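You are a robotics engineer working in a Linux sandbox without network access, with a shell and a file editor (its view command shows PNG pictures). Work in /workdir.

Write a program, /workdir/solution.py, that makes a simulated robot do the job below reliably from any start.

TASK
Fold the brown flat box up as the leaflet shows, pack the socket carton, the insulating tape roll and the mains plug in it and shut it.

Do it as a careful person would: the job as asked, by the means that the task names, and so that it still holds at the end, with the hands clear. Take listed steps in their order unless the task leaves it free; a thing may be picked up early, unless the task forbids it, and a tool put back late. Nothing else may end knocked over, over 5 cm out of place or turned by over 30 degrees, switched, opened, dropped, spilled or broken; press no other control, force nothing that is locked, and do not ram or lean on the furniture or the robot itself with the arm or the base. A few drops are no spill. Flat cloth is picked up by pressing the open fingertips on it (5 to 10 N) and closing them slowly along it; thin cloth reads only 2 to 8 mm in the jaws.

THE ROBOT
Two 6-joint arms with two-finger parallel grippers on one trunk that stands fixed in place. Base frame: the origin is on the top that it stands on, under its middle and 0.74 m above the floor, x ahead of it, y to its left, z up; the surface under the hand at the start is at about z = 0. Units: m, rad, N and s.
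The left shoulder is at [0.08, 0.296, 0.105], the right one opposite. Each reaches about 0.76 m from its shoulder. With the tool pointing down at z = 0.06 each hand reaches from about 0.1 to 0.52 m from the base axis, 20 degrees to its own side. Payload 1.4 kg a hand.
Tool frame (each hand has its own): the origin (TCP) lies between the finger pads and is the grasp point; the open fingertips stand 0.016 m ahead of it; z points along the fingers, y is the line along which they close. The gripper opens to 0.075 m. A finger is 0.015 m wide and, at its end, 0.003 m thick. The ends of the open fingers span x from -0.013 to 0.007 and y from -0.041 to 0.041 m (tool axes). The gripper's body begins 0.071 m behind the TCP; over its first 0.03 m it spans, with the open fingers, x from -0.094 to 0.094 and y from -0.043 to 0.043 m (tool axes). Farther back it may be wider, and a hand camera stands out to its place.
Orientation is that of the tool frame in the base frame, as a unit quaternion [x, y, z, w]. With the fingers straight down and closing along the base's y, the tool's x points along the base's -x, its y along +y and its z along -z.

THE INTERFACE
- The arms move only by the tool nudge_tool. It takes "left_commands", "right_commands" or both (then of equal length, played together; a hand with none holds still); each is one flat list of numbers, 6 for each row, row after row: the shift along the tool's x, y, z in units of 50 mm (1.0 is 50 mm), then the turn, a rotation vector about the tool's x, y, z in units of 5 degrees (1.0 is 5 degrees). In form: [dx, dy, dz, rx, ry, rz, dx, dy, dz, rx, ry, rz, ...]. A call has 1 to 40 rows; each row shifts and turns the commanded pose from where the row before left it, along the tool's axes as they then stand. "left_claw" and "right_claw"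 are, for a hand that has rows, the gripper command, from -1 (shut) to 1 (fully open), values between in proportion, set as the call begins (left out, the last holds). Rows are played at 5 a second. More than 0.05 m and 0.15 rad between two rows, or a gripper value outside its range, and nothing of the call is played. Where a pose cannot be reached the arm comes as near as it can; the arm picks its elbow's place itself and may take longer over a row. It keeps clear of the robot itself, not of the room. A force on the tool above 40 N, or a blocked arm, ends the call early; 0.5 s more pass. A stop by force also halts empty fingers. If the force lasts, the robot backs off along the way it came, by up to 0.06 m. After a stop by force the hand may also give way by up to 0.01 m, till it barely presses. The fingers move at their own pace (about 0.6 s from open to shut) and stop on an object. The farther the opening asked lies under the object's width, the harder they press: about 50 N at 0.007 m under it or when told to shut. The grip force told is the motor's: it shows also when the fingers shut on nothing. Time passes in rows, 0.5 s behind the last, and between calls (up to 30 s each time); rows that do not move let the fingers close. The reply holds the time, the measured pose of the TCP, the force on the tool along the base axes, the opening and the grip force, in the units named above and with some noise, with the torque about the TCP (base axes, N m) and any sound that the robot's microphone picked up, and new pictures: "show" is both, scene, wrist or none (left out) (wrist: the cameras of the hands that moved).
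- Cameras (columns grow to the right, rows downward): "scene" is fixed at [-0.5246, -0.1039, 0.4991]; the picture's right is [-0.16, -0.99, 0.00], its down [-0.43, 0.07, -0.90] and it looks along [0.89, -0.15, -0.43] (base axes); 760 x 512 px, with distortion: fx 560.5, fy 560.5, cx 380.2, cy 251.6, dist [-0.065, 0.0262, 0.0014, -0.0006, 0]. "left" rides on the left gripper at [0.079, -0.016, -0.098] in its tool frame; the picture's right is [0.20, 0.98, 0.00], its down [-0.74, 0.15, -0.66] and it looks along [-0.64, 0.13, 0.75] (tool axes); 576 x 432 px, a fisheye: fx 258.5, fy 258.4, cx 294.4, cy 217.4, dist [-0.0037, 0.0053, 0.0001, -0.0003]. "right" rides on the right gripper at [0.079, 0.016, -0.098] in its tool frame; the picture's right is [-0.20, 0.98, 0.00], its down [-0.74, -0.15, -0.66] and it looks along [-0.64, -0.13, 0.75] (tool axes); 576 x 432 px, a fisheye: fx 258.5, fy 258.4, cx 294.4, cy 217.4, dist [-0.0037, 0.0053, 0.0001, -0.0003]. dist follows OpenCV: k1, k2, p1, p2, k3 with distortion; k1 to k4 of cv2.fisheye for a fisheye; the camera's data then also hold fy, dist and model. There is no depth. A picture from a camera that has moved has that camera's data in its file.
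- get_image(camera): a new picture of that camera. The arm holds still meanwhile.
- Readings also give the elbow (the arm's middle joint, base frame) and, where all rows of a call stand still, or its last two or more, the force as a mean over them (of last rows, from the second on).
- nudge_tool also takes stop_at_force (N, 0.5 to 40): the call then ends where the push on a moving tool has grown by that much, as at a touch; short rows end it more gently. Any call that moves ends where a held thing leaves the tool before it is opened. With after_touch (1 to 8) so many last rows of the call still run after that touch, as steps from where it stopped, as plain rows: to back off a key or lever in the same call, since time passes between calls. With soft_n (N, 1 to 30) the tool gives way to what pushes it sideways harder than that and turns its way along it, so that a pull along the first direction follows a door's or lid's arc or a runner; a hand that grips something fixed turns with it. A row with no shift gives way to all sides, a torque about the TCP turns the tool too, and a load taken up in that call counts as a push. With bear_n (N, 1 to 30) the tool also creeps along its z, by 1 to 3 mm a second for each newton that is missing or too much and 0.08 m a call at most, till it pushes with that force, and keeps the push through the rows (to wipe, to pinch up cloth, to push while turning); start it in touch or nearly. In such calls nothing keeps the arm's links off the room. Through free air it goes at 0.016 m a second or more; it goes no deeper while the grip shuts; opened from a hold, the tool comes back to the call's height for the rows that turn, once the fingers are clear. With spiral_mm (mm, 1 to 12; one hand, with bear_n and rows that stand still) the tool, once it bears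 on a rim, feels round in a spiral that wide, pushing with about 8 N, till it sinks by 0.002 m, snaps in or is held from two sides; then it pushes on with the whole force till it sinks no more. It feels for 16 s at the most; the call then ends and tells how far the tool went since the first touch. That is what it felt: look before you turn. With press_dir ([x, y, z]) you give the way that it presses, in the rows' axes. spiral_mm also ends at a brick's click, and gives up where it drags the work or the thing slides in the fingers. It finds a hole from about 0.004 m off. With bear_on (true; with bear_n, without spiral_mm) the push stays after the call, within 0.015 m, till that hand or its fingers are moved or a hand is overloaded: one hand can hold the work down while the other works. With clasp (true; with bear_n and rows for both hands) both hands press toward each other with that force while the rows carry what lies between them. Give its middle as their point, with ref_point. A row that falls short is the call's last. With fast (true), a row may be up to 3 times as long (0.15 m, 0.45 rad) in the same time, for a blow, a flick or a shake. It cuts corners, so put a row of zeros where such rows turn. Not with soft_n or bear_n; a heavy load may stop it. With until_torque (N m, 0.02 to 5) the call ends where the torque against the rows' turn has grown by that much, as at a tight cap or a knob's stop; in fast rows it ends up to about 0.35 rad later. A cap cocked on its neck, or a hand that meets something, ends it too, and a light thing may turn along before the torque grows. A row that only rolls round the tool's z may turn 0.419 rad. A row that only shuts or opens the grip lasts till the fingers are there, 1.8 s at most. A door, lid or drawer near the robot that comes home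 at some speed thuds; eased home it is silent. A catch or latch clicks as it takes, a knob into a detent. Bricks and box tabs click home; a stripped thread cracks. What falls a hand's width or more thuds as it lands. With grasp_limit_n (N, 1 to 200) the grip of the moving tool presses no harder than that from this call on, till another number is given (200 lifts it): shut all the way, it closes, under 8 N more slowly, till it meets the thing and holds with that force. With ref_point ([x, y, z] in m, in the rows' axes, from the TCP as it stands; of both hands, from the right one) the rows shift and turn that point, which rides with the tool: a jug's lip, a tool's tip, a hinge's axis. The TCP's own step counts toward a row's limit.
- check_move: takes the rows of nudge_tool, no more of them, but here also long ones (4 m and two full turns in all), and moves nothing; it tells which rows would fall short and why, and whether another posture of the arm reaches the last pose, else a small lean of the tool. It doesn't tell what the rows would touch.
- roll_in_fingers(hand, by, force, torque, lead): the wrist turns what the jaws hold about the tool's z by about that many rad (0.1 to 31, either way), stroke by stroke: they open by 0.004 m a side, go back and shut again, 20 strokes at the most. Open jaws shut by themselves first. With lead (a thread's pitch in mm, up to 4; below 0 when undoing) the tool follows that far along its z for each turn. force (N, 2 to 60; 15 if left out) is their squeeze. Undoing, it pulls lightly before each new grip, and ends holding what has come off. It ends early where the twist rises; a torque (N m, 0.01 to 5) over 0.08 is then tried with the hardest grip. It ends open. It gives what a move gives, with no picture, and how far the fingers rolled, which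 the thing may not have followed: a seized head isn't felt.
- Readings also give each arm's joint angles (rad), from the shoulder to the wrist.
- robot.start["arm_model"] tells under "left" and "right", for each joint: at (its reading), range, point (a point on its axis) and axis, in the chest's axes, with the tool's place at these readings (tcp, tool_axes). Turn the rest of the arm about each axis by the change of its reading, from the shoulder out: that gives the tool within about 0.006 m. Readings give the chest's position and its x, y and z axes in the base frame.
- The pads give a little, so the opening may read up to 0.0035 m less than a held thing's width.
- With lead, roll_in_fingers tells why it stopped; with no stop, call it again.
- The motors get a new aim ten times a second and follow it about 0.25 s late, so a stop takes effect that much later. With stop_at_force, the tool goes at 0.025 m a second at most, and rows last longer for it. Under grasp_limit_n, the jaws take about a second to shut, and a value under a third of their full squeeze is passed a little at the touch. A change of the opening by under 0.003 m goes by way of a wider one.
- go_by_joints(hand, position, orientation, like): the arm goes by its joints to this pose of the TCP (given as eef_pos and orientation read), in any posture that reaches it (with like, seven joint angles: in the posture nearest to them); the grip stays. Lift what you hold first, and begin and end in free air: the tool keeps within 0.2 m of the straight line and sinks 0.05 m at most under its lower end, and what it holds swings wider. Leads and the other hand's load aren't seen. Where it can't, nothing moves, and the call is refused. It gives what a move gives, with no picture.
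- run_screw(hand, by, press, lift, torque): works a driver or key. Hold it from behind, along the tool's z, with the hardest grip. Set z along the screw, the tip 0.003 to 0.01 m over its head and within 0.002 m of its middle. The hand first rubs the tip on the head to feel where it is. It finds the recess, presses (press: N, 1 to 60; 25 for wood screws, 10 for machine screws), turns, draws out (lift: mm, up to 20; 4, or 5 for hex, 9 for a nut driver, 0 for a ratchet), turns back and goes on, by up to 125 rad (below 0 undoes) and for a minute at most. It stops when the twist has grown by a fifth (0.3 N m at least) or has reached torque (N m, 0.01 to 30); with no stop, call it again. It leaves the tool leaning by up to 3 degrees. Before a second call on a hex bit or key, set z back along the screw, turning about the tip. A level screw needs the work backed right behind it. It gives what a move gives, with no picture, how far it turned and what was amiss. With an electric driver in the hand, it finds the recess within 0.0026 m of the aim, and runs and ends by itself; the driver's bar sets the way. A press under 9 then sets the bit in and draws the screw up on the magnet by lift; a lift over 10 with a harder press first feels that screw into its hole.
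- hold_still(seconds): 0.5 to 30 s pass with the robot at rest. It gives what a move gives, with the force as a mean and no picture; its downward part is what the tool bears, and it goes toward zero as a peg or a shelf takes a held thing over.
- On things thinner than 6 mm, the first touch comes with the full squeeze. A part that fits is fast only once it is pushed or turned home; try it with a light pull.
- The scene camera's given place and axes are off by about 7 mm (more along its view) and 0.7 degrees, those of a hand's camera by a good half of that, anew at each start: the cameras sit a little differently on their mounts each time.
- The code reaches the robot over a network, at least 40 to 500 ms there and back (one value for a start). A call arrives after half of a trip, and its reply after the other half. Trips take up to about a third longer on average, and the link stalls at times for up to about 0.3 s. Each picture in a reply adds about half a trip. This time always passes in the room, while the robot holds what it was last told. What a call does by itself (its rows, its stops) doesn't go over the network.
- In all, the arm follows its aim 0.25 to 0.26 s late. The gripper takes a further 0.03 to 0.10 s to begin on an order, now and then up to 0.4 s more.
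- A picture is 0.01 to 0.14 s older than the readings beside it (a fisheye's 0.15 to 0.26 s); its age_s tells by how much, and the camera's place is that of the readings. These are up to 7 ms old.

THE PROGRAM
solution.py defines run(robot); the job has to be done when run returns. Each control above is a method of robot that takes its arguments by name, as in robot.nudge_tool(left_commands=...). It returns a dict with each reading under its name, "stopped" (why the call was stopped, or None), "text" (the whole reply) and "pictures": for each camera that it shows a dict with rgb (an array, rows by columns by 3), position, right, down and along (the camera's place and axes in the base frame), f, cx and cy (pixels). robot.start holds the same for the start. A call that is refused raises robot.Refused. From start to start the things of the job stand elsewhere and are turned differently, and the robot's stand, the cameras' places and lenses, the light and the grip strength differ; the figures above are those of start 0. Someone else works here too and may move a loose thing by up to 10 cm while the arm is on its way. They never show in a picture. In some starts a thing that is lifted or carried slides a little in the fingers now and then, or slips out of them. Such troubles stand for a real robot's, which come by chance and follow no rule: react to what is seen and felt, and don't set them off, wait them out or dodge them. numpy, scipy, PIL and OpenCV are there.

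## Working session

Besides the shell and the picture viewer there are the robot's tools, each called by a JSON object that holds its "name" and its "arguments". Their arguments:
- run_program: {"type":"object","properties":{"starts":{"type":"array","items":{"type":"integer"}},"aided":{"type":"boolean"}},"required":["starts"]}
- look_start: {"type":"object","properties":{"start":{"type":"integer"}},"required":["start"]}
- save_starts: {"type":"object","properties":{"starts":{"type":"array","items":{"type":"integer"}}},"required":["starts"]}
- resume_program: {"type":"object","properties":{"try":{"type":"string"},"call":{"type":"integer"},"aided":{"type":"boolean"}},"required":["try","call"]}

Start 0 reads:
time: 0.0
left_eef_pos: [0.3873, 0.22, 0.1312]
left_orientation: [0.001, 1.0, -0.002, -0.011]
left_ft_force: [0.4, -0.3, 0.2]
left_wrist_torque: [-0.03, 0.0, 0.02]
left_opening: 0.075
left_grasp_force: 0.1
left_joint angles: [0.209, 0.449, 0.0, 1.255, 1.461, 1.562, 0.208]
left_elbow: [0.188, 0.2715, 0.3414]
right_eef_pos: [0.4, -0.296, 0.1176]
right_orientation: [0.0, 1.0, 0.004, -0.01]
right_ft_force: [-0.4, 0.1, -0.6]
right_wrist_torque: [0.05, -0.02, -0.02]
right_opening: 0.0752
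right_grasp_force: 0.1
right_joint angles: [0.007, 0.461, 0.0, 1.288, 1.414, 1.564, 0.007]
right_elbow: [0.1969, -0.3002, 0.3379]
chest position: [0.0, 0.0, 0.1051]
chest axes: [[1.0, 0.0, 0.0], [0.0, 1.0, 0.0], [0.0, 0.0, 1.0]]
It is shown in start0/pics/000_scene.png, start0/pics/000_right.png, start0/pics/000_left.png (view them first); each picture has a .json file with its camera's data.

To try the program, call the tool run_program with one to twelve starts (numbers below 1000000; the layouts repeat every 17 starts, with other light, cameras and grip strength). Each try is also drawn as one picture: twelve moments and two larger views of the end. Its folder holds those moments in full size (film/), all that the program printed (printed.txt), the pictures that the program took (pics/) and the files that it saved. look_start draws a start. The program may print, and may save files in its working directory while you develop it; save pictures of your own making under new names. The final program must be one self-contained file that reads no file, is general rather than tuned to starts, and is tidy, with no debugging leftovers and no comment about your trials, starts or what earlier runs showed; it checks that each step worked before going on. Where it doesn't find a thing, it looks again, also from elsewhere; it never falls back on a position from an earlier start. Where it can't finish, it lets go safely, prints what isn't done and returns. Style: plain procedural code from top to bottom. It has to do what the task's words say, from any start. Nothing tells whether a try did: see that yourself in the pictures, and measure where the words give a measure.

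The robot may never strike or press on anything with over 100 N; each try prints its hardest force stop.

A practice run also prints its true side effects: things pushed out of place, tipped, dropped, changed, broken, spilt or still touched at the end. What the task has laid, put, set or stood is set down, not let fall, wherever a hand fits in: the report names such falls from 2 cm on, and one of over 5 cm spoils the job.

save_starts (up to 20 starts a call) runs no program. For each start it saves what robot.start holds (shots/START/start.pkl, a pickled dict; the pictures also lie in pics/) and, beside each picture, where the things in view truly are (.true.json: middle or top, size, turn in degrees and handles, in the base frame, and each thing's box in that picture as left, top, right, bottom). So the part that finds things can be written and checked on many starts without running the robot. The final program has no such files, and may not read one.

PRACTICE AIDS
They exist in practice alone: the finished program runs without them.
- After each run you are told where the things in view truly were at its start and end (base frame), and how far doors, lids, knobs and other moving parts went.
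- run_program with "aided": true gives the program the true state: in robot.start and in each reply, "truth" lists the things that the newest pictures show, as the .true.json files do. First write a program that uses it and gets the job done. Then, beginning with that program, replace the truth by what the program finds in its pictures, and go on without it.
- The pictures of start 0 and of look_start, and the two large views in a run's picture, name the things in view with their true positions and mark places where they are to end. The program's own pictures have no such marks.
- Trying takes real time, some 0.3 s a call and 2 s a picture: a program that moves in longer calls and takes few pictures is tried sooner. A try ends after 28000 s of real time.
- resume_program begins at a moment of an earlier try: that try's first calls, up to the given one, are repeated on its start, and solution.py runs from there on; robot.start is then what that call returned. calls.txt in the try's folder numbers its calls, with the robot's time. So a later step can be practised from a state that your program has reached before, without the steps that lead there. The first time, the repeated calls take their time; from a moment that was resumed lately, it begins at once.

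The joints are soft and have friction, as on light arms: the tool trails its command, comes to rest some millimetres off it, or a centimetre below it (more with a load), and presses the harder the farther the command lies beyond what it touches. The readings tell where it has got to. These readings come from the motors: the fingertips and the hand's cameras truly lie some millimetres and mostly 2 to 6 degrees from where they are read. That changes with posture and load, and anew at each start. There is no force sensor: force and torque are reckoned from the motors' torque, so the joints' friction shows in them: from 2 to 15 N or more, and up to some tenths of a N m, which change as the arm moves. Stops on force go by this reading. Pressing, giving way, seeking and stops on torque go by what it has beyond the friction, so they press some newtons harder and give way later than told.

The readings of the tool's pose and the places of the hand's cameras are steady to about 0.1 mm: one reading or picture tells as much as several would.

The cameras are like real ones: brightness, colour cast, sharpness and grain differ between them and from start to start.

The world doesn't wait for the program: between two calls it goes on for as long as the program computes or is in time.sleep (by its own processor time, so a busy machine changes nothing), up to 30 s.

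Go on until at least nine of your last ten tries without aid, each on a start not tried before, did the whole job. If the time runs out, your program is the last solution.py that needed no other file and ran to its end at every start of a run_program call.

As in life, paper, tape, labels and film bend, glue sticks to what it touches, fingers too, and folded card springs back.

```bash
cd /workdir; ls -laR . | head -50; cat start0/pics/*.json; nproc; free -g; python3 -V
```

```text
.:
total 16
drwxr-xr-x  4 agent agent 4096 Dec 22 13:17 .
drwxr-xr-x 22 root  root  4096 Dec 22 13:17 ..
drwxr-xr-x  2 agent agent 4096 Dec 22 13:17 pics
drwxr-xr-x  3 agent agent 4096 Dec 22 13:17 start0

./pics:
total 8
drwxr-xr-x 2 agent agent 4096 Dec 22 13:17 .
drwxr-xr-x 4 agent agent 4096 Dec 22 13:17 ..

./start0:
total 12
drwxr-xr-x 3 agent agent 4096 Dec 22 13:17 .
drwxr-xr-x 4 agent agent 4096 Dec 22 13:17 ..
drwxr-xr-x 2 agent agent 4096 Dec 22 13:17 pics

./start0/pics:
total 1116
drwxr-xr-x 2 agent agent   4096 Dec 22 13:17 .
drwxr-xr-x 3 agent agent   4096 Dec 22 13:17 ..
-rw-r--r-- 1 agent agent    275 Jan  1  1970 000_left.json
-rw-r--r-- 1 agent agent 273369 Jan  1  1970 000_left.png
-rw-r--r-- 1 agent agent    276 Jan  1  1970 000_right.json
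-rw-r--r-- 1 agent agent 323602 Jan  1  1970 000_right.png
-rw-r--r-- 1 agent agent    278 Jan  1  1970 000_scene.json
-rw-r--r-- 1 agent agent 519429 Jan  1  1970 000_scene.png
{"position": [0.3106, 0.2044, 0.2303], "right": [-0.2017, 0.9794, 0.0006], "down": [0.7528, 0.1547, 0.6399], "along": [0.6266, 0.1295, -0.7685], "f": 258.5, "cx": 294.4, "cy": 217.4, "fy": 258.4, "dist": [-0.0037, 0.0053, 0.0001, -0.0003], "model": "fisheye", "age_s": 0.199}{"position": [0.3239, -0.2804, 0.2177], "right": [0.2036, 0.979, 0.0041], "down": [0.7512, -0.1588, 0.6406], "along": [0.6279, -0.1274, -0.7678], "f": 258.5, "cx": 294.4, "cy": 217.4, "fy": 258.4, "dist": [-0.0037, 0.0053, 0.0001, -0.0003], "model": "fisheye", "age_s": 0.189}{"position": [-0.5246, -0.1039, 0.4991], "right": [-0.1641, -0.9864, 0.0], "down": [-0.4263, 0.0709, -0.9018], "along": [0.8896, -0.148, -0.4322], "f": 560.5, "cx": 380.2, "cy": 251.6, "fy": 560.5, "dist": [-0.065, 0.0262, 0.0014, -0.0006, 0], "model": "radial", "age_s": 0.077}2
               total        used        free      shared  buff/cache   available
Mem:               3           0           3           0           0           3
Swap:              0           0           0
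Python 3.13.15
```

View /workdir/start0/pics/000_scene.png

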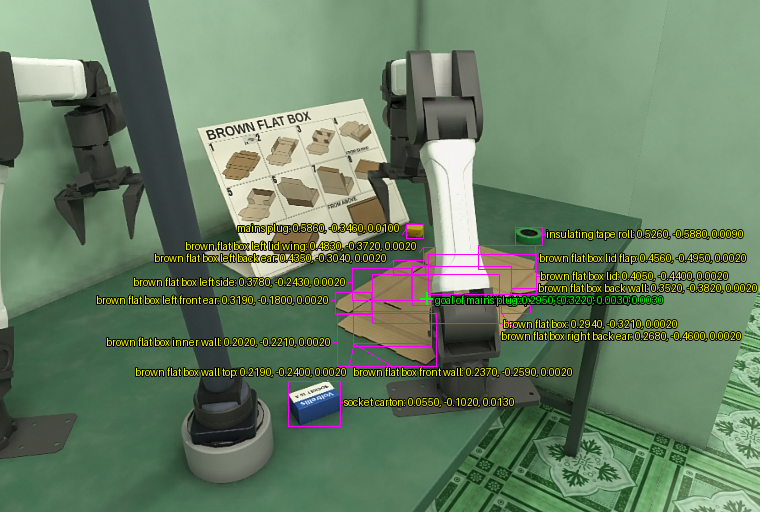

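View /workdir/start0/pics/000_right.png

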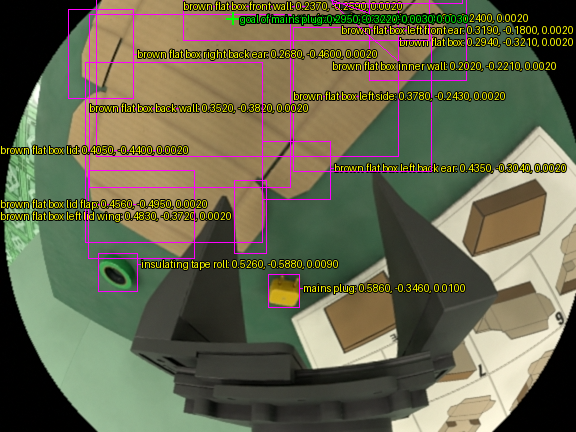

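View /workdir/start0/pics/000_left.png

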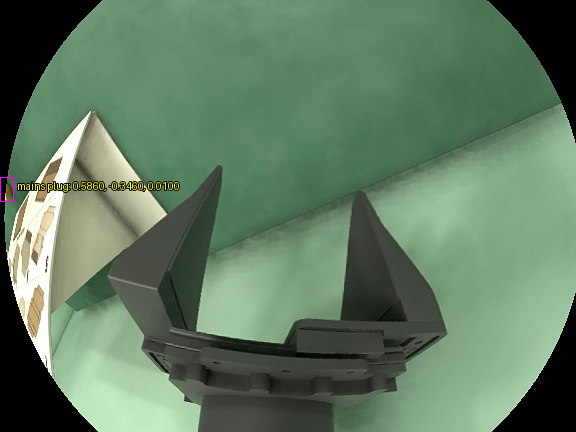

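{"name": "save_starts", "arguments": {"starts": [0,1,2,3,4,5,6,7,8,9,10,11,12,13,14,15,16]}}

```text
shots/0: start.pkl, pics/000_scene.true.json, pics/000_right.true.json, pics/000_left.true.json
shots/1: start.pkl, pics/000_scene.true.json, pics/000_right.true.json, pics/000_left.true.json
shots/2: start.pkl, pics/000_scene.true.json, pics/000_right.true.json, pics/000_left.true.json
shots/3: start.pkl, pics/000_scene.true.json, pics/000_right.true.json, pics/000_left.true.json
shots/4: start.pkl, pics/000_scene.true.json, pics/000_right.true.json, pics/000_left.true.json
shots/5: start.pkl, pics/000_scene.true.json, pics/000_right.true.json, pics/000_left.true.json
shots/6: start.pkl, pics/000_scene.true.json, pics/000_right.true.json, pics/000_left.true.json
shots/7: start.pkl, pics/000_scene.true.json, pics/000_right.true.json, pics/000_left.true.json
shots/8: start.pkl, pics/000_scene.true.json, pics/000_right.true.json, pics/000_left.true.json
shots/9: start.pkl, pics/000_scene.true.json, pics/000_right.true.json, pics/000_left.true.json
shots/10: start.pkl, pics/000_scene.true.json, pics/000_right.true.json, pics/000_left.true.json
shots/11: start.pkl, pics/000_scene.true.json, pics/000_right.true.json, pics/000_left.true.json
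shots/12: start.pkl, pics/000_scene.true.json, pics/000_right.true.json, pics/000_left.true.json
shots/13: start.pkl, pics/000_scene.true.json, pics/000_right.true.json, pics/000_left.true.json
shots/14: start.pkl, pics/000_scene.true.json, pics/000_right.true.json, pics/000_left.true.json
shots/15: start.pkl, pics/000_scene.true.json, pics/000_right.true.json, pics/000_left.true.json
shots/16: start.pkl, pics/000_scene.true.json, pics/000_right.true.json, pics/000_left.true.json
```

```bash
cd /workdir; ls -R shots/0; cat shots/0/pics/000_scene.true.json; echo; python3 -c "
import pickle,numpy as np
d=pickle.load(open('shots/0/start.pkl','rb'))
for k,v in d.items():
    if k=='pictures':
        for c,p in v.items(): print(c,{a:(b.shape if hasattr(b,'shape') and b.ndim>1 else b) for a,b in p.items()})
    else: print(k,repr(v))
"; pip list 2>/dev/null
```

```text
shots/0:
pics
start.pkl

shots/0/pics:
000_left.json
000_left.png
000_left.true.json
000_right.json
000_right.png
000_right.true.json
000_scene.json
000_scene.png
000_scene.true.json
{"time_s": 0.0, "things": [{"name": "brown flat box", "centre": [0.294, -0.321, 0.002], "size": [0.183, 0.123, 0.003], "yaw": -137.0, "tilt": 0, "foot_top_z": [0.0, 0.003], "box": [372, 274, 499, 323]}, {"name": "socket carton", "centre": [0.055, -0.102, 0.013], "size": [0.056, 0.034, 0.026], "yaw": 111.0, "tilt": 0, "foot_top_z": [0.0, 0.026], "box": [288, 381, 340, 426]}, {"name": "brown flat box inside", "top": [0.295, -0.322, 0.003], "size": [0.156, 0.086], "yaw": -137.0}, {"name": "insulating tape roll", "centre": [0.526, -0.588, 0.009], "size": [0.057, 0.057, 0.017], "yaw": 90.0, "tilt": 0, "foot_top_z": [0.0, 0.017], "box": [515, 227, 542, 245]}, {"name": "mains plug", "centre": [0.586, -0.346, 0.01], "size": [0.051, 0.036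, 0.02], "yaw": 153.0, "tilt": 0, "foot_top_z": [0.0, 0.02], "box": [406, 224, 423, 238]}, {"name": "brown flat box left back ear", "centre": [0.435, -0.304, 0.002], "handles": [[0.441, -0.325, 0.002]], "moves": "turns", "axis": [-0.73, -0.68, 0.0], "pivot": [0.418, -0.285, 0.002], "now": 0.0, "shut_open": [90.0, 0.0], "box": [393, 260, 425, 275]}, {"name": "brown flat box left side", "centre": [0.378, -0.243, 0.002], "moves": "turns", "axis": [0.68, -0.73, 0.0], "pivot": [0.361, -0.258, 0.002], "now": 0.0, "shut_open": [90.0, 0.0], "box": [352, 268, 411, 300]}, {"name": "brown flat box back wall", "centre": [0.352, -0.382, 0.002], "moves": "turns", "axis": [-0.73, -0.68, 0.0], "pivot": [0.336, -0.366, 0.002], "now": -0.0, "shut_open": [90.0, 0.0], "box": [412, 266, 511, 305]}, {"name": "brown flat box left lid wing", "centre": [0.483, -0.372, 0.002], "handles": [[0.499, -0.371, 0.002]], "moves": "turns", "axis": [0.68, -0.73, 0.0], "pivot": [0.469, -0.381, 0.002], "now": 0.0, "shut_open": [90.0, 0.0], "box": [423, 247, 435, 265]}, {"name": "brown flat box left front ear", "centre": [0.319, -0.18, 0.002], "handles": [[0.297, -0.17, 0.002]], "moves": "turns", "axis": [0.73, 0.68, 0.0], "pivot": [0.339, -0.2, 0.002], "now": -0.0, "shut_open": [90.0, 0.0], "box": [335, 292, 371, 314]}, {"name": "brown flat box lid", "centre": [0.405, -0.44, 0.002], "moves": "turns", "axis": [-0.73, -0.68, 0.0], "pivot": [0.367, -0.399, 0.002], "now": -0.0, "shut_open": [90.0, 0.0], "box": [428, 254, 536, 294]}, {"name": "brown flat box front wall", "centre": [0.237, -0.259, 0.002], "moves": "turns", "axis": [0.73, 0.68, 0.0], "pivot": [0.252, -0.276, 0.002], "now": -0.0, "shut_open": [90.0, 0.0], "box": [353, 300, 431, 343]}, {"name": "brown flat box wall top", "centre": [0.219, -0.24, 0.002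], "moves": "turns", "axis": [0.73, 0.68, 0.0], "pivot": [0.222, -0.243, 0.002], "now": -0.0, "shut_open": [90.0, 0.0], "box": [353, 311, 431, 346]}, {"name": "brown flat box lid flap", "centre": [0.456, -0.495, 0.002], "handles": [[0.463, -0.503, 0.002]], "moves": "turns", "axis": [-0.73, -0.68, 0.0], "pivot": [0.444, -0.482, 0.002], "now": 0.0, "shut_open": [90.0, 0.0], "box": [478, 245, 535, 269]}, {"name": "brown flat box right back ear", "centre": [0.268, -0.46, 0.002], "handles": [[0.284, -0.471, 0.002]], "moves": "turns", "axis": [-0.73, -0.68, 0.0], "pivot": [0.25, -0.441, 0.002], "now": 0.0, "shut_open": [90.0, 0.0], "box": [501, 294, 530, 313]}, {"name": "brown flat box inner wall", "centre": [0.202, -0.221, 0.002], "handles": [[0.192, -0.211, 0.002]], "moves": "turns", "axis": [0.73, 0.68, 0.0], "pivot": [0.217, -0.238, 0.002], "now": 0.0, "shut_open": [90.0, 0.0], "box": [337, 313, 436, 366]}]}
stopped None
text 'time: 0.0\nleft_eef_pos: [0.3873, 0.22, 0.1312]\nleft_orientation: [0.001, 1.0, -0.002, -0.011]\nleft_ft_force: [0.4, -0.3, 0.2]\nleft_wrist_torque: [-0.03, 0.0, 0.02]\nleft_opening: 0.075\nleft_grasp_force: 0.1\nleft_joint angles: [0.209, 0.449, 0.0, 1.255, 1.461, 1.562, 0.208]\nleft_elbow: [0.188, 0.2715, 0.3414]\nright_eef_pos: [0.4, -0.296, 0.1176]\nright_orientation: [0.0, 1.0, 0.004, -0.01]\nright_ft_force: [-0.4, 0.1, -0.6]\nright_wrist_torque: [0.05, -0.02, -0.02]\nright_opening: 0.0752\nright_grasp_force: 0.1\nright_joint angles: [0.007, 0.461, 0.0, 1.288, 1.414, 1.564, 0.007]\nright_elbow: [0.1969, -0.3002, 0.3379]\nchest position: [0.0, 0.0, 0.1051]\nchest axes: [[1.0, 0.0, 0.0], [0.0, 1.0, 0.0], [0.0, 0.0, 1.0]]'
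time 0.0
left_eef_pos [0.3873, 0.22, 0.1312]
left_orientation [0.001, 1.0, -0.002, -0.011]
left_ft_force [0.4, -0.3, 0.2]
left_wrist_torque [-0.03, 0.0, 0.02]
left_opening 0.075
left_grasp_force 0.1
left_joint angles [0.209, 0.449, 0.0, 1.255, 1.461, 1.562, 0.208]
left_elbow [0.188, 0.2715, 0.3414]
right_eef_pos [0.4, -0.296, 0.1176]
right_orientation [0.0, 1.0, 0.004, -0.01]
right_ft_force [-0.4, 0.1, -0.6]
right_wrist_torque [0.05, -0.02, -0.02]
right_opening 0.0752
right_grasp_force 0.1
right_joint angles [0.007, 0.461, 0.0, 1.288, 1.414, 1.564, 0.007]
right_elbow [0.1969, -0.3002, 0.3379]
chest position [0.0, 0.0, 0.1051]
chest axes [[1.0, 0.0, 0.0], [0.0, 1.0, 0.0], [0.0, 0.0, 1.0]]
scene {'position': array([-0.5246, -0.1039,  0.4991]), 'right': array([-0.1641, -0.9864,  0.    ]), 'down': array([-0.4263,  0.0709, -0.9018]), 'along': array([ 0.8896, -0.148 , -0.4322]), 'f': 560.5, 'cx': 380.2, 'cy': 251.6, 'fy': 560.5, 'dist': array([-0.065 ,  0.0262,  0.0014, -0.0006,  0.    ]), 'model': 'radial', 'age_s': 0.077, 'rgb': (512, 760, 3)}
right {'position': array([ 0.3239, -0.2804,  0.2177]), 'right': array([0.2036, 0.979 , 0.0041]), 'down': array([ 0.7512, -0.1588,  0.6406]), 'along': array([ 0.6279, -0.1274, -0.7678]), 'f': 258.5, 'cx': 294.4, 'cy': 217.4, 'fy': 258.4, 'dist': array([-0.0037,  0.0053,  0.0001, -0.0003]), 'model': 'fisheye', 'age_s': 0.189, 'rgb': (432, 576, 3)}
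left {'position': array([0.3106, 0.2044, 0.2303]), 'right': array([-2.017e-01,  9.794e-01,  6.000e-04]), 'down': array([0.7528, 0.1547, 0.6399]), 'along': array([ 0.6266,  0.1295, -0.7685]), 'f': 258.5, 'cx': 294.4, 'cy': 217.4, 'fy': 258.4, 'dist': array([-0.0037,  0.0053,  0.0001, -0.0003]), 'model': 'fisheye', 'age_s': 0.199, 'rgb': (432, 576, 3)}
arm_model {'left': {'at': [0.20857, 0.44768, 0.0, 1.25454, 1.46084, 1.56207, 0.20752], 'range': [[-2.58309, 3.01942], [-1.53589, 2.05949], [0.0, 0.0], [0.03491, 3.05433], [-1.53589, 1.53589], [0.03491, 3.10669], [-2.05949, 2.05949]], 'point': [[0.06, 0.3, -0.0409], [0.0796, 0.2958, 0.0], [0.0796, 0.2958, 0.0], [0.1914, 0.2722, 0.238], [0.4367, 0.2202, 0.2654], [0.4738, 0.2124, 0.1905], [0.4343, 0.2204, 0.1561]], 'axis': [[0.0, 0.0, -1.0], [0.2071, 0.9783, 0.0], [0.0, 0.0, 0.0], [0.2071, 0.9783, 0.0], [0.2071, 0.9783, 0.0], [0.9781, -0.2071, -0.0215], [0.0229, 0.004, 0.9997]], 'slides': [False, False, False, False, False, False, False], 'tcp': [0.3873, 0.22, 0.0261], 'tool_axes': [[-0.9997, 0.001, 0.0229], [0.0009, 1.0, -0.0041], [-0.0229, -0.004, -0.9997]]}, 'right': {'at': [0.00716, 0.46077, 0.0, 1.28858, 1.41319, 1.56294, 0.0075], 'range': [[-2.58309, 3.01942], [-1.53589, 2.05949], [0.0, 0.0], [0.03491, 3.05433], [-1.53589, 1.53589], [0.03491, 3.10669], [-2.05949, 2.05949]], 'point': [[0.06, -0.3, -0.0409], [0.08, -0.2998, 0.0], [0.08, -0.2998, 0.0], [0.1974, -0.299, 0.2365], [0.4491, -0.2972, 0.252], [0.4871, -0.2969, 0.1772], [0.4468, -0.2969, 0.1428]], 'axis': [[0.0, 0.0, 1.0], [-0.0072, 1.0, 0.0], [0.0, 0.0, 0.0], [-0.0072, 1.0, 0.0], [-0.0072, 1.0, 0.0], [-0.9998, -0.0072, 0.021], [-0.0211, 0.0076, -0.9998]], 'slides': [False, False, False, False, False, False, False], 'tcp': [0.4001, -0.2959, 0.0127], 'tool_axes': [[-0.9998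, 0.0003, 0.0211], [0.0005, 1.0, 0.0076], [-0.0211, 0.0076, -0.9998]]}}
```

```bash
cd /workdir; mkdir -p v; python3 -c "
from PIL import Image
for g in range(3):
    W=Image.new('RGB',(760*2,512*3))
    for i in range(6):
        s=g*6+i
        if s>16: break
        W.paste(Image.open(f'shots/{s}/pics/000_scene.png'),((i%2)*760,(i//2)*512))
    W.save(f'v/scenes{g}.png')
"
```

```text
(no output)
```

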